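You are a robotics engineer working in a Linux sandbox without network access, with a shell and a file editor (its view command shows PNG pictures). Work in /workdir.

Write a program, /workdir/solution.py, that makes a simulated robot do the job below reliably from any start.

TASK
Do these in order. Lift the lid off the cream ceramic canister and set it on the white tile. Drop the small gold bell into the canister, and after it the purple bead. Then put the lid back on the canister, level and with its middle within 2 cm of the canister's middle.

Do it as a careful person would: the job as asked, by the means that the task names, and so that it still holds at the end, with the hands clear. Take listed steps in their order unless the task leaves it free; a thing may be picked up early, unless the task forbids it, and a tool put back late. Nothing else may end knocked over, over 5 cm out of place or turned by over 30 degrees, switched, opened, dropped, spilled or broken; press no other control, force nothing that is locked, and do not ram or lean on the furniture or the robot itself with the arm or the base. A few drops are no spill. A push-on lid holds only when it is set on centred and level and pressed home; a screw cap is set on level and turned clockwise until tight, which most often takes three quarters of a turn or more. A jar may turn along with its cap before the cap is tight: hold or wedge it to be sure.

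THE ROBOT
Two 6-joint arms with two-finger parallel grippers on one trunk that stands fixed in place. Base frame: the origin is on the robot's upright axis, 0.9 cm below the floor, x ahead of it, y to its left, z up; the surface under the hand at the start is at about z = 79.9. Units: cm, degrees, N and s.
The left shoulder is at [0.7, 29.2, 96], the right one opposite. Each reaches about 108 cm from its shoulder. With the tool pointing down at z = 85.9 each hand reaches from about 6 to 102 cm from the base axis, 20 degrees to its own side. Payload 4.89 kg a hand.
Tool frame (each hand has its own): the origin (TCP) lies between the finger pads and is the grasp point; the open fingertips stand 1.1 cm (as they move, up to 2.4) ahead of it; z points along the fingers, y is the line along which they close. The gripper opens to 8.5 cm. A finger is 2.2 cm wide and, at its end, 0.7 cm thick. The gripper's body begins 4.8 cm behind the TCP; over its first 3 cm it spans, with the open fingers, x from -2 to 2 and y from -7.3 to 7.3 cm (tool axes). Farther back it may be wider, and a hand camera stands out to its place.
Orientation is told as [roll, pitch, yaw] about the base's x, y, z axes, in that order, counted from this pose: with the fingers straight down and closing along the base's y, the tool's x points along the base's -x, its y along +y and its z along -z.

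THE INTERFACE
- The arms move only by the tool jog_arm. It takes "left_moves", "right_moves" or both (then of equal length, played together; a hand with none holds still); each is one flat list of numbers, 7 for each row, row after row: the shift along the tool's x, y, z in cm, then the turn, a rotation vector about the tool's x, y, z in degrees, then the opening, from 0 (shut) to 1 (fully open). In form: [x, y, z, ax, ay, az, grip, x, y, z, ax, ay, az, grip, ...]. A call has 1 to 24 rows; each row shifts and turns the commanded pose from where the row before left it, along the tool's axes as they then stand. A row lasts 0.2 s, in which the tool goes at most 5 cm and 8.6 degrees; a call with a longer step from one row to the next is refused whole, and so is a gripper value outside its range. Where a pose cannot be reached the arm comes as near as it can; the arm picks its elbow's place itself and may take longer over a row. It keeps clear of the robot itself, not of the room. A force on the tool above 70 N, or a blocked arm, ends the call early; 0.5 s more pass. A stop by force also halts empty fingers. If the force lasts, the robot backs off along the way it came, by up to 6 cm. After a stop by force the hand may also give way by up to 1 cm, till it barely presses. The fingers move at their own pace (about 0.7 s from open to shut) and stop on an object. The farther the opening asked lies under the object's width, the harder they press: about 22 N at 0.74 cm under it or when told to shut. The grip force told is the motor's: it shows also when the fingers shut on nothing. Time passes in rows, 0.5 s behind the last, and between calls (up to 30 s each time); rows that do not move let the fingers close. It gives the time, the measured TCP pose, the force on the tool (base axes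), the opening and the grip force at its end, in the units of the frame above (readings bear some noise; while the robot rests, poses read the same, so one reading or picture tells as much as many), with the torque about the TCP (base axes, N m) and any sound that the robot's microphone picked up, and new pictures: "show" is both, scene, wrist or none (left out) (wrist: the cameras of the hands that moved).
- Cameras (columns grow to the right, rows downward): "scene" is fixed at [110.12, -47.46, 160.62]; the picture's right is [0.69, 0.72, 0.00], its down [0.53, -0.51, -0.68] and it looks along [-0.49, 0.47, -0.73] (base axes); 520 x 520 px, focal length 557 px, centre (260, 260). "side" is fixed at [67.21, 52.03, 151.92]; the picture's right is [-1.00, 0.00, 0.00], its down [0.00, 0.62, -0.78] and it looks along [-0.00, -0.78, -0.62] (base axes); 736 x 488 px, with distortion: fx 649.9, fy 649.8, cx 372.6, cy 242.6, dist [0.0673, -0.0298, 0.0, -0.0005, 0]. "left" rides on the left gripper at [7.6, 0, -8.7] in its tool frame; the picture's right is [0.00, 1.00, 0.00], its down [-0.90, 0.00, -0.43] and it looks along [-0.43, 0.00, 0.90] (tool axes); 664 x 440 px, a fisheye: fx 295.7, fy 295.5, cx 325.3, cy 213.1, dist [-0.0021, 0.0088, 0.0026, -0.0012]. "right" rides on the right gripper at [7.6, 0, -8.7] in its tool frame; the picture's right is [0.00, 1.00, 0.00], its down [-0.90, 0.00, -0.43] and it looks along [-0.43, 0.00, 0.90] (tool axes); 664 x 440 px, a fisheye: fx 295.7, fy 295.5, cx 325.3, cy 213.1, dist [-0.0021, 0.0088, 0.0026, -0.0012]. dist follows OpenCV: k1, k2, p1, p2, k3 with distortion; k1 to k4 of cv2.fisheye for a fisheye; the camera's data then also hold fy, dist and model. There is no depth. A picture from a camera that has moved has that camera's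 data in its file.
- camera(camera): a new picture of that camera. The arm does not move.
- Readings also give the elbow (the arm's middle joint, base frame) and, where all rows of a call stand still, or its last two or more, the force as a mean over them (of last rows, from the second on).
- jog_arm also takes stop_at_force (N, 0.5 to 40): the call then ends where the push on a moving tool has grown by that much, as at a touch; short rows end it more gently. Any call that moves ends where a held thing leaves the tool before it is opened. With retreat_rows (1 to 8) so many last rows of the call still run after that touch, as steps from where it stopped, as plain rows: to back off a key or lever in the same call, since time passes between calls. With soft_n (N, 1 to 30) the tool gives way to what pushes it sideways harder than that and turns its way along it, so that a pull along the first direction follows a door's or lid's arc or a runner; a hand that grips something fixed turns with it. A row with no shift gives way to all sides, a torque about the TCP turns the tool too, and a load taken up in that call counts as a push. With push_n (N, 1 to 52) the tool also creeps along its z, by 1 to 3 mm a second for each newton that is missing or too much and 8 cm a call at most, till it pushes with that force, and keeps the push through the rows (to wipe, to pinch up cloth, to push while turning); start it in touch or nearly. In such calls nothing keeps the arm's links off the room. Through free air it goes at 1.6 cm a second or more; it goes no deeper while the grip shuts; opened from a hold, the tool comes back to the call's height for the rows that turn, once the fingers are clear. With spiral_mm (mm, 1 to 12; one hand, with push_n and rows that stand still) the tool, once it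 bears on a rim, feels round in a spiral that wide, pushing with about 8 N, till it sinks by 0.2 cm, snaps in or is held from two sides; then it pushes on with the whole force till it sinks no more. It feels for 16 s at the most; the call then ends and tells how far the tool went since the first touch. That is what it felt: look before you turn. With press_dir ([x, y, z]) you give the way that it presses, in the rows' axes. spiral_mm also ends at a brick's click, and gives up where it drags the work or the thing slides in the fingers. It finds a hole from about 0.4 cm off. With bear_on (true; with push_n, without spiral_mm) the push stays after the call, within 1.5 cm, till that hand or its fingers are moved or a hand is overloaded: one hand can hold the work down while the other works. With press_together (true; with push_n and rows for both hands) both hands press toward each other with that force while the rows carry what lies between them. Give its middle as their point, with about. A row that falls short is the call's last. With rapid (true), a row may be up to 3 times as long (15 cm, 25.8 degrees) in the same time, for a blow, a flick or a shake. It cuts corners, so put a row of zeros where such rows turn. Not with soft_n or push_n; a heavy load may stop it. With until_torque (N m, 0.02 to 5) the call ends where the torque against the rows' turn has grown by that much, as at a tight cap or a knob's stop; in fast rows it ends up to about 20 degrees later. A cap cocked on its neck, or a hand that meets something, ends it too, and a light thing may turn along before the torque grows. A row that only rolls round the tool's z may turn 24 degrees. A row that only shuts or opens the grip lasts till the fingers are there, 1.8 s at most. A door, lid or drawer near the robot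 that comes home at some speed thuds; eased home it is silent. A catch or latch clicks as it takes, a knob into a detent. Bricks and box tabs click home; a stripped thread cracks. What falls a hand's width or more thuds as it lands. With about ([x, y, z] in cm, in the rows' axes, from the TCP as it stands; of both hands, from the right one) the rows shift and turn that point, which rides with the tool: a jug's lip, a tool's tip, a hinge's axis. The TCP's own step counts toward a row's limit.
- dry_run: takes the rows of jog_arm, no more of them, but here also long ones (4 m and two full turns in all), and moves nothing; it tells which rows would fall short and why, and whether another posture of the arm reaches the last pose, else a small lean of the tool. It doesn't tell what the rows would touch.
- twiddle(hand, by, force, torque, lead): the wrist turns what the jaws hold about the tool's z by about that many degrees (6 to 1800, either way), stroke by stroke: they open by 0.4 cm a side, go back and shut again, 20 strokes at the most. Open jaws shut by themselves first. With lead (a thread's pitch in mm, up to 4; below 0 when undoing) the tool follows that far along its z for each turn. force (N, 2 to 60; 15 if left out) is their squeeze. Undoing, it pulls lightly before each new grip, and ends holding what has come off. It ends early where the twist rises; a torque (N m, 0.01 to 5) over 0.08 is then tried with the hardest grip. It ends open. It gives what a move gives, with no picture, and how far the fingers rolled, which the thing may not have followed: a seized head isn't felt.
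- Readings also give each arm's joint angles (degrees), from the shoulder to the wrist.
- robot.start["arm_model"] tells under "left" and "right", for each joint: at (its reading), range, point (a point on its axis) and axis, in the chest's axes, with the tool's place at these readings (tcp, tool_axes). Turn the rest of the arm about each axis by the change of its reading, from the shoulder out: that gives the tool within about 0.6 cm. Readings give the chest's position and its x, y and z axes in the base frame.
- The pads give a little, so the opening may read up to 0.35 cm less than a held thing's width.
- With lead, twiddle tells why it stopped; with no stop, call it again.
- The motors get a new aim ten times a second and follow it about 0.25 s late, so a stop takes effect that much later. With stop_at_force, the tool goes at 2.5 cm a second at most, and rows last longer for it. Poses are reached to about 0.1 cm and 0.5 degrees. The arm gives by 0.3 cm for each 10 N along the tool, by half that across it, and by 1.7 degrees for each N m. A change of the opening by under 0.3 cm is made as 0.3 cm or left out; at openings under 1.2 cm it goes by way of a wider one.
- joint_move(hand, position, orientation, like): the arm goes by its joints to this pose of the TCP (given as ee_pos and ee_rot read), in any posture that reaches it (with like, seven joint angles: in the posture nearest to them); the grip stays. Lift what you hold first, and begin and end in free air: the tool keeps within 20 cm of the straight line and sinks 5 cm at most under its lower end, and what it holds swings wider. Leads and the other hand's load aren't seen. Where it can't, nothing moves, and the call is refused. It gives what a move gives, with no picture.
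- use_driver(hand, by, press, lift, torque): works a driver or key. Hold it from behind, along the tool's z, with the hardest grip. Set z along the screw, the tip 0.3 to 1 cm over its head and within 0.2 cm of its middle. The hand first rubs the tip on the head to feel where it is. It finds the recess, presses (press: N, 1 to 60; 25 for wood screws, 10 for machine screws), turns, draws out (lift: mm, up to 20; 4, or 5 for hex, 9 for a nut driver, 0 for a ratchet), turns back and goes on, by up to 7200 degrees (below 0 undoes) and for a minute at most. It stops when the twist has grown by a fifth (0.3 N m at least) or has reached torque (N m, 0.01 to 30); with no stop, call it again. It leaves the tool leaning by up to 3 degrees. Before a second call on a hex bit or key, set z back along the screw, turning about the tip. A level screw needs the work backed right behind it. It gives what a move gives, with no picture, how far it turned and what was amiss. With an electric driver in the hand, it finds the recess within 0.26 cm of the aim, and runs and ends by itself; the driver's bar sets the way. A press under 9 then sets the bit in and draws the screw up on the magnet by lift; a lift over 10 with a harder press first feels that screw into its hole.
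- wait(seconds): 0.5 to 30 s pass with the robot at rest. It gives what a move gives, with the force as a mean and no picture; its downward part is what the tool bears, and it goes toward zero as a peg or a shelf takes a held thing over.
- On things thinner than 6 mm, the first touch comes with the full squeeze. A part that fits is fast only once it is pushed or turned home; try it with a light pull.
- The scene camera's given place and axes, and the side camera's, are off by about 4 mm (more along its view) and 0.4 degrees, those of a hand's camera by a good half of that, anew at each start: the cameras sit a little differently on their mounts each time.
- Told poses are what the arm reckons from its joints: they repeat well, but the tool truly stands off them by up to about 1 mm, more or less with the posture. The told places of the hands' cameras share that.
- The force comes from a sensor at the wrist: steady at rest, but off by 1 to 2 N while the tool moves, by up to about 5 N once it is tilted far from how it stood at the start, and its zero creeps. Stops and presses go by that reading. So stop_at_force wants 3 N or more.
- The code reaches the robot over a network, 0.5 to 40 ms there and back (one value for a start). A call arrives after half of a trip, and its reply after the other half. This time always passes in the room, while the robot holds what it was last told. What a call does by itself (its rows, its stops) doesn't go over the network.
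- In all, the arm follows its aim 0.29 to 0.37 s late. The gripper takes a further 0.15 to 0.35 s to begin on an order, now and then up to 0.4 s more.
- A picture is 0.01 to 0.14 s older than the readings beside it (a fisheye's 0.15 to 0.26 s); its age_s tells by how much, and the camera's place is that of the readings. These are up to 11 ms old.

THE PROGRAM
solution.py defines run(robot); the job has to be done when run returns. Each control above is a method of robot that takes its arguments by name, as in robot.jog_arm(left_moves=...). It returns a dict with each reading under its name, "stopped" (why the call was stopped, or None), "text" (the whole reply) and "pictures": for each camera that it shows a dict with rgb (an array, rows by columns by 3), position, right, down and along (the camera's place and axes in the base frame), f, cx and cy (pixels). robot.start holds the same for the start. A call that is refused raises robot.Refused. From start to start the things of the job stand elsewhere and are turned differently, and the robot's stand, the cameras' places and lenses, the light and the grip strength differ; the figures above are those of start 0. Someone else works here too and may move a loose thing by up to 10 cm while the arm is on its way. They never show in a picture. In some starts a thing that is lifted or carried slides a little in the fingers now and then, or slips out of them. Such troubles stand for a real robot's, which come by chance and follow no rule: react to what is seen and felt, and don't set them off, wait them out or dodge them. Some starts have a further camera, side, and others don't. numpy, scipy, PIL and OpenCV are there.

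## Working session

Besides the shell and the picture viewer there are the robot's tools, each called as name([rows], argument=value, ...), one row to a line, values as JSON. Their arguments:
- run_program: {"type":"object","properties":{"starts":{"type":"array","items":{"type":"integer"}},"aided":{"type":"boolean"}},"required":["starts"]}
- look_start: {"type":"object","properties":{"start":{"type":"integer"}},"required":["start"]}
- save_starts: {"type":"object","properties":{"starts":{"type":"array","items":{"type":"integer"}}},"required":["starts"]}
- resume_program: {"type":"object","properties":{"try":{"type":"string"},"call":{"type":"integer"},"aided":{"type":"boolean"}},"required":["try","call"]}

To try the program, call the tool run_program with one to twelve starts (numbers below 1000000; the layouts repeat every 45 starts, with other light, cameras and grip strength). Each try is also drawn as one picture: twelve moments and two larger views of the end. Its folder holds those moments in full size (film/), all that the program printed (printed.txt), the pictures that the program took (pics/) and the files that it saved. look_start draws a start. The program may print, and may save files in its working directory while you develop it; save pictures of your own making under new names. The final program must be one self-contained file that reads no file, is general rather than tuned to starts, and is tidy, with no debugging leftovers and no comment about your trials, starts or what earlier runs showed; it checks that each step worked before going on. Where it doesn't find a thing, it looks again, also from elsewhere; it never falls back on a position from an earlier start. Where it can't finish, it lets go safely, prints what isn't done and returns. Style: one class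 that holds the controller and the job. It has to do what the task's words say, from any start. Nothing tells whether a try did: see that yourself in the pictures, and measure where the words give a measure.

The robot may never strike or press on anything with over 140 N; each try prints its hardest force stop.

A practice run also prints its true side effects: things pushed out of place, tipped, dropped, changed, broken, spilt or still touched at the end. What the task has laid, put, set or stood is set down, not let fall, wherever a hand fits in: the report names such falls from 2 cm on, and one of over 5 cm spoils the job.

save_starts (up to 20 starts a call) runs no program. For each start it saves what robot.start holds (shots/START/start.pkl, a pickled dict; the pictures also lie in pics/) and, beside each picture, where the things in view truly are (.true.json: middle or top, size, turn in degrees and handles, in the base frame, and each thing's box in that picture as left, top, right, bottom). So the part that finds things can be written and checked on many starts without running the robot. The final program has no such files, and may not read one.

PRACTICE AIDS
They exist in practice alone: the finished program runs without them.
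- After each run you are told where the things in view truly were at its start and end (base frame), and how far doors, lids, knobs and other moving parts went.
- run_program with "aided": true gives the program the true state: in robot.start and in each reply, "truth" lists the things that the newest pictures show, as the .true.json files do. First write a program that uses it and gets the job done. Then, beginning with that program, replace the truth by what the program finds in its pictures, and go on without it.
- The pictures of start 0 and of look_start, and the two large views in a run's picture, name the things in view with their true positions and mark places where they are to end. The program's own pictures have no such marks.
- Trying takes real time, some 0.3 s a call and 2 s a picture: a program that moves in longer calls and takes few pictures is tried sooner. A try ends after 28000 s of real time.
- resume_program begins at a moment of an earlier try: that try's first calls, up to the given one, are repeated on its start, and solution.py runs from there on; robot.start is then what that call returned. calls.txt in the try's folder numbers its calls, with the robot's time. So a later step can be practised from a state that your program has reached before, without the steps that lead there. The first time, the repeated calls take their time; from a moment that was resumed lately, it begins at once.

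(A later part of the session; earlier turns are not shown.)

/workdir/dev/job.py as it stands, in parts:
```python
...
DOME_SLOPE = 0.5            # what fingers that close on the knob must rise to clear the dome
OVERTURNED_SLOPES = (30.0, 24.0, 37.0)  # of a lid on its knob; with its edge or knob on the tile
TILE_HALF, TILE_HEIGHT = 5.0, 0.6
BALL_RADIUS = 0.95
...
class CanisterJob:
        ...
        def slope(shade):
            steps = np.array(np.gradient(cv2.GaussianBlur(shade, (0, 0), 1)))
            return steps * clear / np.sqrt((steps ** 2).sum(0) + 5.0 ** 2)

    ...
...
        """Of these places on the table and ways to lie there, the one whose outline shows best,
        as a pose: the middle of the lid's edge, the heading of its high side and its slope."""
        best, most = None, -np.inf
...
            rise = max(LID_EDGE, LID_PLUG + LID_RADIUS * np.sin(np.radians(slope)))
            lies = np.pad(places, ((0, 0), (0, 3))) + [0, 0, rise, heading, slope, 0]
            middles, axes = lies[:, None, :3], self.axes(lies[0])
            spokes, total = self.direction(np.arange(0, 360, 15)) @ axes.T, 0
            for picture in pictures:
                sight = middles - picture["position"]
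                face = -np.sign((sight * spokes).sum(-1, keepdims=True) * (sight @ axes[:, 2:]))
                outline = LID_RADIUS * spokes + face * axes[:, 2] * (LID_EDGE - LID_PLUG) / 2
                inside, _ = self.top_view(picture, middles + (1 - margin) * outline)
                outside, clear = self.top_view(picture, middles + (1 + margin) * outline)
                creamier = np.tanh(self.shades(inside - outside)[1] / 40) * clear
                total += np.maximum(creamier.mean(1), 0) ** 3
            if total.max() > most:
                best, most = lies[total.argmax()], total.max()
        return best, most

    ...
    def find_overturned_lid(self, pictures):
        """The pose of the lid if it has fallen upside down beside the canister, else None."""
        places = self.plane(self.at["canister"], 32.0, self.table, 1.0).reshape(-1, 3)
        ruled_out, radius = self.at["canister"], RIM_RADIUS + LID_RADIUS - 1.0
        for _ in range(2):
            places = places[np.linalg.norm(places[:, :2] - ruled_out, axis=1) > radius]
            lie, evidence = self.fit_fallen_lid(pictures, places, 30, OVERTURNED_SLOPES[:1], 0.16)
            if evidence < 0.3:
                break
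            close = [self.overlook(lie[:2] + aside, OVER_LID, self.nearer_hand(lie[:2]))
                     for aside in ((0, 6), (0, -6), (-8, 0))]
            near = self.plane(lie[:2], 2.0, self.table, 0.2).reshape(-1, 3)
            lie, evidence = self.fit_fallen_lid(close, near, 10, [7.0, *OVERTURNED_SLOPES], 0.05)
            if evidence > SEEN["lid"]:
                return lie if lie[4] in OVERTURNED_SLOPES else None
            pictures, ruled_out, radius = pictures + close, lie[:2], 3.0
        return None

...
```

run_program(starts=[181,227,233,235,236,237,238,25], aided=true)

```text
start 181: the program ran to its end; ended at 356 s after 245 calls; force stops 0; side effects: none; picture: runs/015_start181/film.png
truly, at the start (base frame, cm): canister lid middle [94.0, -4.4, 91.2], turned 66.0 degrees; fern tile middle [94.5, -18.7, 80.1], turned 7.0 degrees; jingle bell middle [84.0, 17.2, 80.7], turned 111.0 degrees; canister middle [94.0, -4.4, 84.8], turned 66.0 degrees; wooden bead middle [93.9, 14.8, 80.6], turned -56.0 degrees; quilting ruler middle [61.2, -44.0, 79.9], turned 177.0 degrees; chalk stick middle [72.2, -38.5, 82.2], turned 147.0 degrees; chalk stick middle [73.9, -39.7, 82.2], turned 147.0 degrees; chalk box middle [73.9, -39.7, 81.4], turned 147.0 degrees; chalk stick middle [75.7, -40.8, 82.2], turned 147.0 degrees
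truly, at the end (base frame, cm): canister lid middle [94.0, -4.1, 91.2], turned -27.0 degrees; fern tile middle [94.5, -18.7, 80.1], turned 7.0 degrees; jingle bell middle [96.2, -6.2, 80.8], turned -7.0 degrees; canister middle [94.0, -4.2, 84.8], turned 66.0 degrees; wooden bead middle [94.9, -2.1, 81.0], turned 26.0 degrees; quilting ruler middle [61.2, -44.0, 79.9], turned 177.0 degrees; chalk stick middle [72.2, -38.5, 82.2], turned 147.0 degrees; chalk stick middle [73.9, -39.7, 82.2], turned 147.0 degrees; chalk box middle [73.9, -39.7, 81.4], turned 147.0 degrees; chalk stick middle [75.7, -40.8, 82.2], turned 147.0 degrees
truly, parts that move: sewing cabinet lid turns from 0 (shut) to 180 (open) degrees: -0 at the start, -0 to -0 on the way, -0 at the end
test harness lets the lid go: 1 -20 5.5
Trying to put the lid back on: the lid is not in the fingers.
The job is done.

start 227: the program ran to its end; ended at 439 s after 282 calls; force stops 0; side effects: none; picture: runs/015_start227/film.png
truly, at the start (base frame, cm): canister lid middle [86.8, 17.4, 90.9], turned 66.0 degrees; fern tile middle [86.8, -19.9, 79.8], turned 124.0 degrees; jingle bell middle [77.1, 2.8, 80.4], turned -33.0 degrees; canister middle [86.8, 17.4, 84.5], turned 66.0 degrees; wooden bead middle [94.3, 6.9, 80.3], turned -156.0 degrees; chalk stick middle [68.2, -39.9, 81.9], turned 145.0 degrees; chalk stick middle [69.9, -41.1, 81.9], turned 145.0 degrees; quilting ruler middle [57.0, -45.0, 79.6], turned 175.0 degrees; chalk box middle [69.9, -41.1, 81.1], turned 145.0 degrees; chalk stick middle [71.6, -42.3, 81.9], turned 145.0 degrees
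truly, at the end (base frame, cm): canister lid middle [86.8, 17.3, 90.9], turned -50.0 degrees; fern tile middle [86.8, -19.9, 79.8], turned 124.0 degrees; canister middle [86.8, 17.4, 84.5], turned 66.0 degrees; wooden bead middle [87.6, 19.7, 80.6], turned -44.0 degrees; quilting ruler middle [57.0, -45.0, 79.6], turned 175.0 degrees; chalk stick middle [68.2, -39.9, 81.9], turned 145.0 degrees; chalk stick middle [69.9, -41.1, 81.9], turned 145.0 degrees; chalk box middle [69.9, -41.1, 81.1], turned 145.0 degrees; chalk stick middle [71.6, -42.3, 81.9], turned 145.0 degrees; pin jar middle [87.6, -46.2, 93.5], turned -115.0 degrees; ribbon spool middle [75.0, -51.6, 80.6], turned 88.0 degrees
truly, parts that move: sewing cabinet lid turns from 0 (shut) to 180 (open) degrees: -0 at the start, -0 to -0 on the way, -0 at the end
test harness lets the lid go: 0 20 4.8
Trying to set the lid on the tile: the lid is not in the fingers.
The job is done.

start 233: the program ran to its end; ended at 177 s after 140 calls; force stops 0; side effects: canister lid was dropped, not set down; picture: runs/015_start233/film.png
truly, at the start (base frame, cm): canister lid middle [94.7, -1.3, 91.3], turned 26.0 degrees; fern tile middle [92.0, -16.4, 80.2], turned 156.0 degrees; jingle bell middle [89.3, 17.7, 80.9], turned -3.0 degrees; canister middle [94.7, -1.3, 84.9], turned 26.0 degrees; wooden bead middle [94.6, 12.4, 80.7], turned 36.0 degrees; chalk stick middle [73.1, -36.4, 82.3], turned 149.0 degrees; quilting ruler middle [62.3, -42.3, 80.1], turned 179.0 degrees; chalk stick middle [74.9, -37.5, 82.3], turned 149.0 degrees; chalk box middle [74.9, -37.5, 81.5], turned 149.0 degrees; chalk stick middle [76.7, -38.6, 82.3], turned 149.0 degrees; sewing cabinet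 lid middle [81.1, -1.4, 79.0], turned to -0.0 degrees (shut 0.0, open 180.0)
truly, at the end (base frame, cm): canister lid middle [91.3, -26.6, 81.8], turned -99.0 degrees; fern tile middle [92.0, -16.4, 80.2], turned 156.0 degrees; jingle bell middle [89.3, 17.7, 80.9], turned -3.0 degrees; canister middle [94.7, -1.3, 84.9], turned 26.0 degrees; wooden bead middle [94.6, 12.4, 80.7], turned 36.0 degrees; quilting ruler middle [62.3, -42.3, 80.1], turned 179.0 degrees; chalk stick middle [73.1, -36.4, 82.3], turned 149.0 degrees; chalk stick middle [74.9, -37.5, 82.3], turned 149.0 degrees; chalk box middle [74.9, -37.5, 81.5], turned 149.0 degrees; chalk stick middle [76.7, -38.6, 82.3], turned 149.0 degrees
truly, parts that move: sewing cabinet lid turns from 0 (shut) to 180 (open) degrees: -0 at the start, -0 to -0 on the way, -0 at the end
test harness lets the lid go: 0 -10 5.5
Trying to set the lid on the tile: the lid is not in the fingers.
Trying to set the lid on the tile: the lid lies upside down where no hand gets at it.
Trying to set the lid on the tile: the lid lies upside down where no hand gets at it.
Trying to set the lid on the tile: the lid lies upside down where no hand gets at it.
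Trying to set the lid on the tile: the lid lies upside down where no hand gets at it.
Trying to set the lid on the tile: the lid lies upside down where no hand gets at it.
Not done: set the lid on the tile; drop the bell in; drop the bead in; put the lid back on.

start 235: the program ran to its end; ended at 241 s after 183 calls; force stops 0; side effects: none; picture: runs/015_start235/film.png
truly, at the start (base frame, cm): canister lid middle [95.0, -1.4, 90.1], turned -130.0 degrees; fern tile middle [91.3, -21.3, 79.0], turned -135.0 degrees; jingle bell middle [89.3, 16.9, 79.7], turned 89.0 degrees; canister middle [95.0, -1.4, 83.7], turned -130.0 degrees; wooden bead middle [84.6, 14.6, 79.5], turned 2.0 degrees
truly, at the end (base frame, cm): canister lid middle [94.9, -1.4, 90.1], turned -134.0 degrees; fern tile middle [91.3, -21.3, 79.0], turned -135.0 degrees; jingle bell middle [93.5, 0.3, 79.7], turned 46.0 degrees; canister middle [94.9, -1.5, 83.7], turned -130.0 degrees; wooden bead middle [97.6, -3.0, 79.9], turned 68.0 degrees; quilting ruler middle [60.9, -46.5, 78.9], turned 175.0 degrees; chalk stick middle [72.0, -41.4, 81.1], turned 145.0 degrees; chalk stick middle [73.8, -42.6, 81.1], turned 145.0 degrees; chalk box middle [73.8, -42.6, 80.3], turned 145.0 degrees; chalk stick middle [75.5, -43.8, 81.1], turned 145.0 degrees
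truly, parts that move: sewing cabinet lid turns from 0 (shut) to 180 (open) degrees: -0 at the start, -0 to -0 on the way, -0 at the end
test harness lets the lid go: 0 0 1.0
Trying to set the lid on the tile: the lid is not in the fingers.
The job is done.

start 236: the program ran to its end; ended at 263 s after 176 calls; force stops 0; side effects: none; picture: runs/015_start236/film.png
truly, at the start (base frame, cm): canister lid middle [94.5, 13.8, 90.4], turned -45.0 degrees; fern tile middle [89.5, -20.4, 79.3], turned -94.0 degrees; jingle bell middle [101.9, 29.3, 79.9], turned 66.0 degrees; canister middle [94.5, 13.8, 84.0], turned -45.0 degrees; wooden bead middle [100.9, 5.3, 79.8], turned -66.0 degrees; quilting ruler middle [68.6, -38.1, 79.1], turned -175.0 degrees; chalk stick middle [78.8, -31.2, 81.4], turned 155.0 degrees; chalk stick middle [80.7, -32.1, 81.4], turned 155.0 degrees; chalk box middle [80.7, -32.1, 80.6], turned 155.0 degrees; chalk stick middle [82.6, -33.0, 81.4], turned 155.0 degrees
truly, at the end (base frame, cm): canister lid middle [94.6, 13.9, 90.4], turned -145.0 degrees; fern tile middle [89.4, -20.5, 79.3], turned -94.0 degrees; jingle bell middle [93.9, 11.6, 80.0], turned -158.0 degrees; canister middle [94.5, 13.9, 84.0], turned -44.0 degrees; quilting ruler middle [68.6, -38.1, 79.1], turned -175.0 degrees; chalk stick middle [78.8, -31.2, 81.4], turned 155.0 degrees; chalk stick middle [80.7, -32.1, 81.4], turned 155.0 degrees; chalk box middle [80.7, -32.1, 80.6], turned 155.0 degrees; chalk stick middle [82.6, -33.0, 81.4], turned 155.0 degrees
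truly, parts that move: sewing cabinet lid turns from 0 (shut) to 180 (open) degrees: -0 at the start, -0 to -0 on the way, -0 at the end
test harness lets the lid go: 0 0 5.5
Trying to set the lid on the tile: the lid is not in the fingers.
The job is done.

start 237: the program ran to its end; ended at 285 s after 182 calls; force stops 0; side effects: none; picture: runs/015_start237/film.png
truly, at the start (base frame, cm): canister lid middle [87.3, 10.1, 89.8], turned -131.0 degrees; fern tile middle [85.8, -7.2, 78.7], turned 59.0 degrees; jingle bell middle [79.3, 19.7, 79.4], turned -139.0 degrees; canister middle [87.3, 10.1, 83.4], turned -131.0 degrees; wooden bead middle [82.4, 21.6, 79.2], turned -177.0 degrees; chalk stick middle [74.8, -35.1, 80.8], turned 154.0 degrees; chalk stick middle [76.7, -36.0, 80.8], turned 154.0 degrees; quilting ruler middle [64.7, -42.0, 78.6], turned -176.0 degrees; chalk box middle [76.7, -36.0, 80.0], turned 154.0 degrees; chalk stick middle [78.6, -36.9, 80.8], turned 154.0 degrees
truly, at the end (base frame, cm): canister lid middle [87.2, 10.3, 89.8], turned -38.0 degrees; fern tile middle [85.8, -7.2, 78.7], turned 59.0 degrees; canister middle [87.2, 10.2, 83.4], turned -131.0 degrees; wooden bead middle [88.8, 9.4, 79.6], turned -172.0 degrees; quilting ruler middle [64.7, -42.0, 78.6], turned -176.0 degrees; chalk stick middle [74.8, -35.1, 80.8], turned 154.0 degrees; chalk stick middle [76.7, -36.0, 80.8], turned 154.0 degrees; chalk box middle [76.7, -36.0, 80.0], turned 154.0 degrees; chalk stick middle [78.6, -36.9, 80.8], turned 154.0 degrees
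truly, parts that move: sewing cabinet lid turns from 0 (shut) to 180 (open) degrees: -0 at the start, -0 to -0 on the way, -0 at the end
test harness lets the lid go: 0 0 5.5
Trying to set the lid on the tile: the lid is not in the fingers.
The job is done.

start 238: the program ran to its end; ended at 457 s after 297 calls; force stops 0; side effects: none; picture: runs/015_start238/film.png
truly, at the start (base frame, cm): canister lid middle [87.3, 4.9, 90.0], turned -174.0 degrees; fern tile middle [86.1, -13.3, 78.9], turned 54.0 degrees; jingle bell middle [84.5, 29.8, 79.6], turned 48.0 degrees; canister middle [87.3, 4.9, 83.6], turned -174.0 degrees; wooden bead middle [93.1, 17.3, 79.4], turned -132.0 degrees
truly, at the end (base frame, cm): canister lid middle [87.3, 4.9, 90.0], turned 129.0 degrees; fern tile middle [86.1, -13.3, 78.9], turned 54.0 degrees; jingle bell middle [90.1, 5.0, 79.6], turned -165.0 degrees; canister middle [87.3, 5.0, 83.6], turned -174.0 degrees; wooden bead middle [85.0, 5.6, 79.8], turned -66.0 degrees; quilting ruler middle [62.3, -38.8, 78.8], turned -180.0 degrees; chalk stick middle [73.0, -32.8, 81.0], turned 150.0 degrees; chalk stick middle [74.8, -33.8, 81.0], turned 150.0 degrees; chalk box middle [74.8, -33.8, 80.2], turned 150.0 degrees; chalk stick middle [76.6, -34.9, 81.0], turned 150.0 degrees
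truly, parts that move: sewing cabinet lid turns from 0 (shut) to 180 (open) degrees: -0 at the start, -0 to -0 on the way, -0 at the end
test harness lets the lid go: 0 0 5.5
Trying to set the lid on the tile: the lid is not in the fingers.
Trying to put the lid back on: the lid is not in the fingers.
The job is done.

start 25: the program ran to its end; ended at 475 s after 311 calls; force stops 0; side effects: none; picture: runs/015_start25/film.png
truly, at the start (base frame, cm): canister lid middle [93.7, -6.3, 89.8], turned 40.0 degrees; fern tile middle [90.1, -26.4, 78.7], turned 22.0 degrees; jingle bell middle [103.1, 22.0, 79.4], turned 38.0 degrees; canister middle [93.7, -6.3, 83.4], turned 40.0 degrees; wooden bead middle [103.9, -4.0, 79.2], turned -83.0 degrees
truly, at the end (base frame, cm): canister lid middle [93.8, -6.2, 89.8], turned 43.0 degrees; fern tile middle [90.1, -26.4, 78.7], turned 22.0 degrees; jingle bell middle [95.4, -4.3, 79.4], turned 32.0 degrees; canister middle [93.9, -6.3, 83.4], turned 39.0 degrees; wooden bead middle [93.5, -7.5, 79.6], turned -99.0 degrees; quilting ruler middle [66.5, -42.1, 78.5], turned 178.0 degrees; chalk stick middle [77.4, -36.5, 80.8], turned 148.0 degrees; chalk stick middle [79.2, -37.6, 80.8], turned 148.0 degrees; chalk box middle [79.2, -37.6, 80.0], turned 148.0 degrees; chalk stick middle [81.0, -38.7, 80.8], turned 148.0 degrees
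truly, parts that move: sewing cabinet lid turns from 0 (shut) to 180 (open) degrees: -0 at the start, -0 to -0 on the way, -0 at the end; fourth walnut drawer slides from 0 (shut) to 281 (open) mm: 0 at the start, 0 to 0 on the way, 0 at the end
test harness lets the lid go: 0 0 5.5
Trying to set the lid on the tile: the lid is not in the fingers.
Trying to drop the bell in: the bell is not in the fingers.
The job is done.
```

```bash
cd /workdir && cp dev/job_v4.py solution.py; for s in 181 227 233 235 236 237 238 25; do echo ==== $s; sed -n '/!! \(open\|close\)_canister/,$p' runs/015_start$s/log.txt | grep "true canister lid\|fit_fallen\|rock_lid\|turn_lid_over\|!! [oc]\|search \['lid" | cut -c1-120 | sed '/search/q' | head -14; done
```

```text
==== 181
!! close_canister [] the lid is not in the fingers
        true canister lid [86.7, -24.6, 81.6] yaw 59.0 tilt 150
* fit_fallen_lid [] (([ 86.1 , -24.18,  82.62, 300.  ,  30.  ,   0.  ]), (1.3833365)) 
* fit_fallen_lid [] (([ 86.5 , -23.98,  82.62, 290.  ,  30.  ,   0.  ]), (1.8551397)) 
* rock_lid ['right'] None 
        true canister lid [87.7, -25.3, 81.7] yaw 71.0 tilt 157
* fit_fallen_lid [] (([ 88.1 , -25.18,  82.62, 210.  ,  30.  ,   0.  ]), (1.4838089)) 
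* fit_fallen_lid [] (([ 88.3 , -24.98,  82.62, 210.  ,  30.  ,   0.  ]), (1.8391027)) 
* turn_lid_over ['right'] None 
        true canister lid [86.2, -26.6, 81.7] yaw -27.0 tilt 0
* fit_fallen_lid [] (([ 86.1 , -26.18,  81.19,   0.  ,   0.  ,   0.  ]), (1.9753046)) 
* fit_fallen_lid [] (([ 86.3 , -26.38,  81.19, 240.  ,   7.  ,   0.  ]), (2.8400607)) 
* search ['lid'] 81.49311134178417 at [ 86.   -26.75] ERR [-0.2  -0.15]
==== 227
!! open_canister [] the lid is not in the fingers
        true canister lid [94.8, 1.9, 81.3] yaw -3.0 tilt 150
* fit_fallen_lid [] (([ 94.8 ,   1.53,  82.35, 120.  ,  30.  ,   0.  ]), (2.5843692)) 
* fit_fallen_lid [] (([ 95.2 ,   1.33,  82.35, 130.  ,  30.  ,   0.  ]), (2.3608317)) 
* turn_lid_over ['left'] None 
        true canister lid [94.8, 4.6, 82.4] yaw -46.0 tilt 18
* fit_fallen_lid [] (([94.8 ,  4.53, 82.35, 90.  , 30.  ,  0.  ]), (2.3791056)) 
* fit_fallen_lid [] (([ 94.8 ,   4.73,  81.92, 110.  ,  24.  ,   0.  ]), (2.4943538)) 
* rock_lid ['left'] None 
* fit_fallen_lid [] (([ 94.8 ,   4.53,  82.35, 120.  ,  30.  ,   0.  ]), (2.2181003)) 
* fit_fallen_lid [] (([ 94.8 ,   4.73,  81.92, 110.  ,  24.  ,   0.  ]), (2.4775844)) 
* rock_lid ['left'] None 
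* fit_fallen_lid [] (([ 94.8 ,   4.53,  82.35, 120.  ,  30.  ,   0.  ]), (2.2562141)) 
* fit_fallen_lid [] (([ 94.8 ,   4.93,  80.92, 120.  ,   7.  ,   0.  ]), (2.4844084)) 
==== 233
!! open_canister [] the lid is not in the fingers
        true canister lid [91.3, -26.6, 81.8] yaw -99.0 tilt 150
* fit_fallen_lid [] (([ 91.69, -27.19,  82.7 , 330.  ,  30.  ,   0.  ]), (2.060998)) 
* fit_fallen_lid [] (([ 90.89, -25.99,  82.7 , 310.  ,  30.  ,   0.  ]), (1.9885359)) 
!! open_canister [] the lid lies upside down where no hand gets at it
* fit_fallen_lid [] (([ 91.69, -27.19,  82.7 , 330.  ,  30.  ,   0.  ]), (2.0583076)) 
* fit_fallen_lid [] (([ 90.89, -25.99,  82.7 , 310.  ,  30.  ,   0.  ]), (1.9551603)) 
!! open_canister [] the lid lies upside down where no hand gets at it
* fit_fallen_lid [] (([ 91.69, -27.19,  82.7 , 330.  ,  30.  ,   0.  ]), (2.0609615)) 
* fit_fallen_lid [] (([ 90.89, -25.99,  82.7 , 310.  ,  30.  ,   0.  ]), (1.9303921)) 
!! open_canister [] the lid lies upside down where no hand gets at it
* fit_fallen_lid [] (([ 91.69, -27.19,  82.7 , 330.  ,  30.  ,   0.  ]), (2.0757883)) 
* fit_fallen_lid [] (([ 90.89, -25.99,  82.7 , 310.  ,  30.  ,   0.  ]), (2.0832863)) 
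!! open_canister [] the lid lies upside down where no hand gets at it
==== 235
!! open_canister [] the lid is not in the fingers
        true canister lid [95.0, -1.6, 90.1] yaw -133.0 tilt 0
* fit_fallen_lid [] (([ 89.95, -20.53,  80.06,   0.  ,   0.  ,   0.  ]), (0.5822525)) 
* fit_fallen_lid [] (([ 90.35, -21.33,  81.05, 340.  ,  24.  ,   0.  ]), (0.2266584)) 
* fit_fallen_lid [] (([ 91.95, -12.53,  80.06,   0.  ,   0.  ,   0.  ]), (0.42424998)) 
* fit_fallen_lid [] (([ 93.55, -12.13,  81.49, 170.  ,  30.  ,   0.  ]), (0.035691164)) 
* search ['lid'] 89.56189967148397 at [94.75 -2.25] ERR [-0.25 -0.65]
==== 236
!! open_canister [] the lid is not in the fingers
        true canister lid [94.7, -12.1, 80.9] yaw -145.0 tilt 1
* fit_fallen_lid [] (([ 95.64, -11.19,  80.42,   0.  ,   0.  ,   0.  ]), (1.027394)) 
* fit_fallen_lid [] (([ 94.84, -11.99,  80.42, 140.  ,   7.  ,   0.  ]), (2.3892934)) 
* search ['lid'] 80.7245409463835 at [ 95.25 -11.75] ERR [0.55 0.35]
==== 237
!! open_canister [] the lid is not in the fingers
        true canister lid [95.1, -16.1, 80.3] yaw -31.0 tilt 0
* fit_fallen_lid [] (([ 95.39, -15.93,  79.88,   0.  ,   0.  ,   0.  ]), (1.4307451)) 
* fit_fallen_lid [] (([ 95.19, -15.93,  79.88, 270.  ,   7.  ,   0.  ]), (2.802064)) 
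* search ['lid'] 80.18311134178417 at [ 95.  -15.5] ERR [-0.1  0.6]
==== 238
!! open_canister [] the lid is not in the fingers
        true canister lid [89.4, -21.6, 80.5] yaw -114.0 tilt 150
* fit_fallen_lid [] (([ 89.32, -22.2 ,  81.41,  60.  ,  30.  ,   0.  ]), (1.5363815)) 
* fit_fallen_lid [] (([ 89.32, -22.  ,  81.41,  60.  ,  30.  ,   0.  ]), (1.656142)) 
* rock_lid ['right'] None 
        true canister lid [90.6, -20.3, 80.5] yaw -111.0 tilt 150
* fit_fallen_lid [] (([ 91.32, -20.2 ,  81.41, 210.  ,  30.  ,   0.  ]), (1.8986423)) 
* fit_fallen_lid [] (([ 91.32, -20.  ,  81.41, 200.  ,  30.  ,   0.  ]), (1.7954025)) 
* turn_lid_over ['right'] None 
        true canister lid [89.3, -22.0, 80.9] yaw 135.0 tilt 6
* fit_fallen_lid [] (([ 89.32, -22.2 ,  79.98,   0.  ,   0.  ,   0.  ]), (2.863943)) 
* fit_fallen_lid [] (([ 89.32, -21.8 ,  79.98, 130.  ,   7.  ,   0.  ]), (2.2854125)) 
* search ['lid'] 80.28311134178418 at [ 89.25 -22.  ] ERR [-0.05  0.  ]
==== 25
!! open_canister [] the lid is not in the fingers
        true canister lid [88.0, -30.6, 80.8] yaw -39.0 tilt 143
* fit_fallen_lid [] (([ 87.84, -31.18,  81.27,   0.  ,  30.  ,   0.  ]), (1.345737)) 
* fit_fallen_lid [] (([ 87.44, -30.58,  81.74,  10.  ,  37.  ,   0.  ]), (0.8150914)) 
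* rock_lid ['right'] None 
        true canister lid [90.2, -30.1, 80.8] yaw -36.0 tilt 150
* fit_fallen_lid [] (([ 90.84, -30.18,  81.27, 210.  ,  30.  ,   0.  ]), (1.3326716)) 
* fit_fallen_lid [] (([ 91.04, -29.78,  81.74, 190.  ,  37.  ,   0.  ]), (0.86245835)) 
* turn_lid_over ['right'] None 
        true canister lid [89.9, -29.8, 80.9] yaw 53.0 tilt 0
* fit_fallen_lid [] (([ 90.84, -30.18,  79.84,   0.  ,   0.  ,   0.  ]), (2.2694726)) 
* fit_fallen_lid [] (([ 90.04, -29.58,  79.84, 340.  ,   7.  ,   0.  ]), (1.5342009)) 
* search ['lid'] 80.14311134178418 at [ 90.5  -29.75] ERR [0.6  0.05]
```

View /workdir/runs/015_start233/film.png

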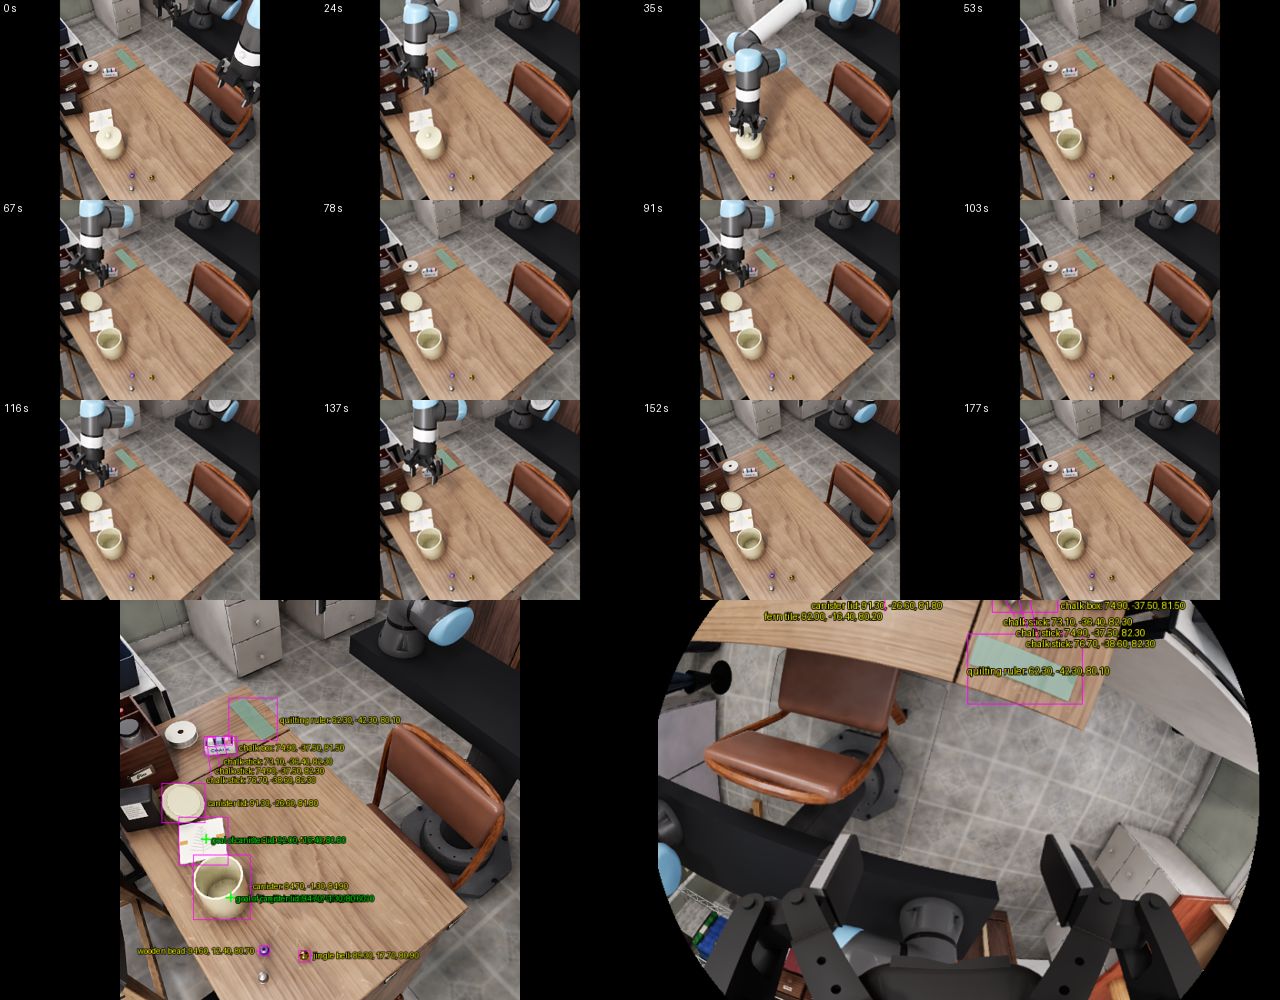

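```bash
cd /workdir/dev && python3 - <<'E'
s=open('job.py').read()
def rep(a,b,n=1):
    global s
    assert s.count(a)==n,(a,s.count(a))
    s=s.replace(a,b)
rep('''OVERTURNED_SLOPES = (30.0, 24.0, 37.0)  # of a lid on its knob; with its edge or knob on the tile
''','''PROPPED_SLOPES = (7, 17)            # of an upright lid with one side on the tile or on a ball
OVERTURNED_SLOPES = (30, 25, 37)    # of a lid on its knob; with its edge or its knob on the tile
''')
rep('''            lie, evidence = self.fit_fallen_lid(close, near, 10, [7.0, *OVERTURNED_SLOPES], 0.05)
''','''            slopes = PROPPED_SLOPES + OVERTURNED_SLOPES
            lie, evidence = self.fit_fallen_lid(close, near, 10, slopes, 0.05)
''')
rep('''        as a pose: the middle of the lid's edge, the heading of its high side and its slope."""
''','''        and its evidence. A lie is told like a pose: the middle of the lid's edge, the heading of
        its high side and its slope. The outline may be off by the margin, a share of its size."""
''')
rep('''"""The pose of the lid if it has fallen upside down beside the canister, else None."""''','''"""How the lid lies if it has fallen upside down beside the canister, else None."""''')
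open('job.py','w').write(s)
E
awk 'length>100' job.py; cp job.py job_v5.py; cp job.py ../solution.py; wc -l ../solution.py; diff job_v4.py job.py | grep '^>' | cut -c3- ; python3 - <<'E'
import ast,re
s=open('/workdir/solution.py').read();t=ast.parse(s)
names=[n.name for n in ast.walk(t) if isinstance(n,ast.FunctionDef)]+re.findall(r'\b[A-Z][A-Z_]{2,}\b',s)
print('unused:',{n for n in names if len(re.findall(r'\b'+n+r'\b',s))<2}); print(re.findall(r'truth|open\(|imwrite|pickle',s))
E
```

```text
1308 ../solution.py
A pose is [x, y, z, heading, tilt, bank]: the TCP, the compass direction of the side that
bears the hand camera, how far the fingers lean that way, and how far sideways. Without
bank the jaws close along a level line. Leaning outward adds reach and lets the camera
look straight down.
UP = np.array([0.0, 0.0, 1.0, 0.0, 0.0, 0.0])
PROPPED_SLOPES = (7, 17)            # of an upright lid with one side on the tile or on a ball
OVERTURNED_SLOPES = (30, 25, 37)    # of a lid on its knob; with its edge or its knob on the tile
HELD_WIDTH = {"lid": (1.2, 2.7), "lid's edge": (0.6, 3.2), "canister": (0.15, 1.3),
              "bell": (0.8, 2.4), "bead": (0.8, 2.4)}
KNOB_OPENING, EDGE_OPENING, WALL_OPENING, BALL_OPENINGS = 4.2, 4.6, 2.6, (3.9, 3.0)
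        bank = np.radians(pose[..., 5:])
        z = np.cos(bank) * z + np.sin(bank) * np.cross(z, x)
    def pose_of(position, axes):
        x, y, z = axes.T
        angles = np.arctan2(x[1], x[0]), np.arcsin(x[2]), np.arctan2(y[2], -z[2])
        return np.r_[position, np.degrees(angles)]

    @staticmethod
        return np.array([x, y, ground + middle + rise, heading, tilt, 0])
        return pose + np.pad(by, (0, len(UP) - len(by)))
        return self.pose_of(*self.tool_frame(hand))
        rest = np.array([50.0, 34.0 * self.arms[hand]["side"], self.table + 33.0, 0, 0, 0])
            pose = np.array([*(place + share * homeward), self.table + height, *lean, 0])
    def fit_fallen_lid(self, pictures, places, turn_step, slopes, margin):
        """Of these places on the table and ways to lie there, the one whose outline shows best,
        and its evidence. A lie is told like a pose: the middle of the lid's edge, the heading of
        its high side and its slope. The outline may be off by the margin, a share of its size."""
        best, most = None, -np.inf
        for heading, slope in [(0, 0), *product(range(0, 360, turn_step), slopes)]:
            rise = max(LID_EDGE, LID_PLUG + LID_RADIUS * np.sin(np.radians(slope)))
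            lies = np.pad(places, ((0, 0), (0, 3))) + [0, 0, rise, heading, slope, 0]
            middles, axes = lies[:, None, :3], self.axes(lies[0])
            spokes, total = self.direction(np.arange(0, 360, 15)) @ axes.T, 0
            for picture in pictures:
                sight = middles - picture["position"]
                face = -np.sign((sight * spokes).sum(-1, keepdims=True) * (sight @ axes[:, 2:]))
                outline = LID_RADIUS * spokes + face * axes[:, 2] * (LID_EDGE - LID_PLUG) / 2
                inside, _ = self.top_view(picture, middles + (1 - margin) * outline)
                outside, clear = self.top_view(picture, middles + (1 + margin) * outline)
                creamier = np.tanh(self.shades(inside - outside)[1] / 40) * clear
                total += np.maximum(creamier.mean(1), 0) ** 3
            if total.max() > most:
                best, most = lies[total.argmax()], total.max()
        return best, most

    def plan_turn_over(self, lie):
        """The best (hand, poses) to take an overturned lid by its high edge, or None. The poses
        are in free air, before the edge and at the pinch; then the same, rolled half round."""
        uphill, _, under = self.axes(lie).T
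        best, least = None, HARD_PICK
        for hand, swing, lean in product(HANDS, range(-40, 41, 10), range(35, 61, 5)):
            z = self.axes(np.array([0, 0, 0, lie[3] + swing, -lean, 0]))[:, 2]
            misfit = z @ under
            y, inward = [under - misfit * z, z - misfit * under] / np.sqrt(1 - misfit ** 2)
            pinch = lie[:3] + (LID_RADIUS - 1.2) * uphill - (self.fingertip(LID_EDGE) - 1.0) * z
            before = pinch - 6.0 * inward
            way = [*before[:2], self.table + OVER_ALL], before, pinch
            poses = np.array([[self.pose_of(position, np.c_[np.cross(side, z), side, z])
                               for position in way] for side in (y, -y)])
            if abs(misfit) > 0.4 or not self.reaches(hand, poses, 1.0):
                continue
            passed = np.vstack([self.path(hand, corners, 2.0) for corners in poses])
            points, radii = self.body(hand, passed, EDGE_OPENING)
            gap = min(self.clearance(hand, passed, EDGE_OPENING, self.obstacles("lid")),
                      (points[..., 2] - radii).min() - self.table - TILE_HEIGHT)
            cost = (abs(swing) / 30 + 12 * misfit ** 2 + 6 * max(0, 1.0 - gap) ** 2
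                    + 3 * self.crowding(hand, passed, EDGE_OPENING))
            if gap > 0.1 and cost < least:
                best, least = (hand, poses), cost
        return best

    def plan_rock(self, lie):
        """The (hand, poses) by which the fingertips rock an overturned lid over its knob, till
        its high edge faces the arm; or None. The first and the last pose are in free air."""
        options = sorted((cost + (hand != self.nearer_hand(lie[:2])), heading, tilt, hand)
                         for hand in HANDS for cost, heading, tilt in self.leans(hand, lie[:2], 30))
        for _, heading, tilt, hand in options:
            lean, rocked = (np.array([0, 0, 0, heading, angle, 0]) for angle in (tilt, -lie[4]))
            under = np.linspace(self.axes(lie)[:, 2], self.axes(rocked)[:, 2], 5)
            knob = (lie[:3] + (KNOB_MIDDLE - (LID_PLUG + LID_EDGE) / 2) * under[0]
                    - KNOB_RADIUS * (under - under[0]) * [1, 1, 0])
            pressed = knob - KNOB_MIDDLE * under + 2.6 * np.cross(self.axes(lean)[:, 1], under)
            tip = self.axes(lean) @ [-PAD_HALF, 0, self.fingertip(0)]
            poses = [self.shifted(lean, point - tip) for point in pressed]
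            first, last = (self.at_height(poses[end], self.table + OVER_RIM) for end in (0, -1))
            poses = [first, *poses, last]
            if (self.reaches(hand, poses, 0.6) and self.crowding(hand, poses, 0) < 3
                    and self.clearance(hand, poses, 0, self.obstacles("lid")) > 0.5):
                return hand, poses
        return None

    # ------------------------------------------------------------------ an overturned lid

    def find_overturned_lid(self, pictures):
        """How the lid lies if it has fallen upside down beside the canister, else None."""
        places = self.plane(self.at["canister"], 32.0, self.table, 1.0).reshape(-1, 3)
        ruled_out, radius = self.at["canister"], RIM_RADIUS + LID_RADIUS - 1.0
        for _ in range(2):
            places = places[np.linalg.norm(places[:, :2] - ruled_out, axis=1) > radius]
            lie, evidence = self.fit_fallen_lid(pictures, places, 30, OVERTURNED_SLOPES[:1], 0.16)
            if evidence < 0.3:
                break
            close = [self.overlook(lie[:2] + aside, OVER_LID, self.nearer_hand(lie[:2]))
                     for aside in ((0, 6), (0, -6), (-8, 0))]
            near = self.plane(lie[:2], 2.0, self.table, 0.2).reshape(-1, 3)
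            slopes = PROPPED_SLOPES + OVERTURNED_SLOPES
            lie, evidence = self.fit_fallen_lid(close, near, 10, slopes, 0.05)
            if evidence > SEEN["lid"]:
                return lie if lie[4] in OVERTURNED_SLOPES else None
            pictures, ruled_out, radius = pictures + close, lie[:2], 3.0
        return None

    def rock_lid(self, hand, poses):
        """Press the far side of the overturned lid down with shut fingers."""
        first, *pressing, last = poses
        self.grip(hand, 0.0)
        self.travel(hand, first)
        self.way_out[hand] = last
        self.go(hand, pressing[0] + 1.5 * UP, stop_at_force=8)
        self.move(hand, *pressing, step=0.3, stop_at_force=5)
        self.withdraw(hand)

    def turn_lid_over(self, hand, poses):
        """Take the lid by its high edge, roll it half round and let it down off one finger."""
        (free, before, pinch), (rolled, _, laid) = poses
        self.opening[hand] = EDGE_OPENING
        self.travel(hand, free)
        self.way_out[hand] = free
        self.go(hand, before, pinch, stop_at_force=8)
        self.take_hold(hand, "lid's edge")
        self.go(hand, pinch + 3.0 * UP, step=1.0)
        self.withdraw(hand)
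        way = -np.sign(np.sin(np.radians(free[3] - self.posture(hand, free)["bearing"])))
        self.reading = self.robot.jog_arm(**{hand + "_moves": [0, 0, 0, 0, 0, 7.5 * way, 0] * 24})
        self.go(hand, rolled)
        self.way_out[hand], self.held[hand] = rolled, ("lid's edge", laid, rolled)
        self.go(hand, laid + 6.0 * UP, step=2.0)
        self.touch_down(hand, laid, 4.0, 1.0)
        self.let_go(hand)
        self.grip(hand, EDGE_OPENING)
        self.go(hand, self.shifted(laid, (before - pinch)[:2]), step=0.5, stop_at_force=8)
        self.withdraw(hand)

    def right_lid(self, lie):
        """Turn the lid over or, where no hand gets at its high edge, bring that edge round."""
        if plan := self.plan_turn_over(lie):
            self.turn_lid_over(*plan)
        elif plan := self.plan_rock(lie):
            self.rock_lid(*plan)
        else:
            raise RuntimeError("the lid lies upside down where no hand gets at it")
        self.clear_away()

        """Find the canister and the lid, which is on it or down on the tile or the table.
        A lid that lies upside down is righted."""
        for _ in range(4):
            pictures = self.look_around() + [self.overlook(self.at[name] - (4.0, 0.0), OVER_ALL)
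                                             for name in ("canister", "tile")]
            lie = self.find_overturned_lid(pictures)
            if lie is None:
                break
            self.right_lid(lie)
        else:
            raise RuntimeError("the lid stays upside down")
        edge = pose[:3] - self.knob_pose(np.zeros(2), 0, *pose[3:5])[:3]
        knob = self.knob_pose(place, foot, *self.held[hand][2][3:5])
        lean = self.held[hand][2][3:5]
            start, end = (np.r_[middle + wall, self.table + RIM_HEIGHT + 0.2, heading, tilt, 0]
                                *self.pose(hand)[3:5])
unused: {'INTER_LINEAR', '__init__', 'BORDER_REPLICATE', 'MORPH_ELLIPSE'}
[]
```

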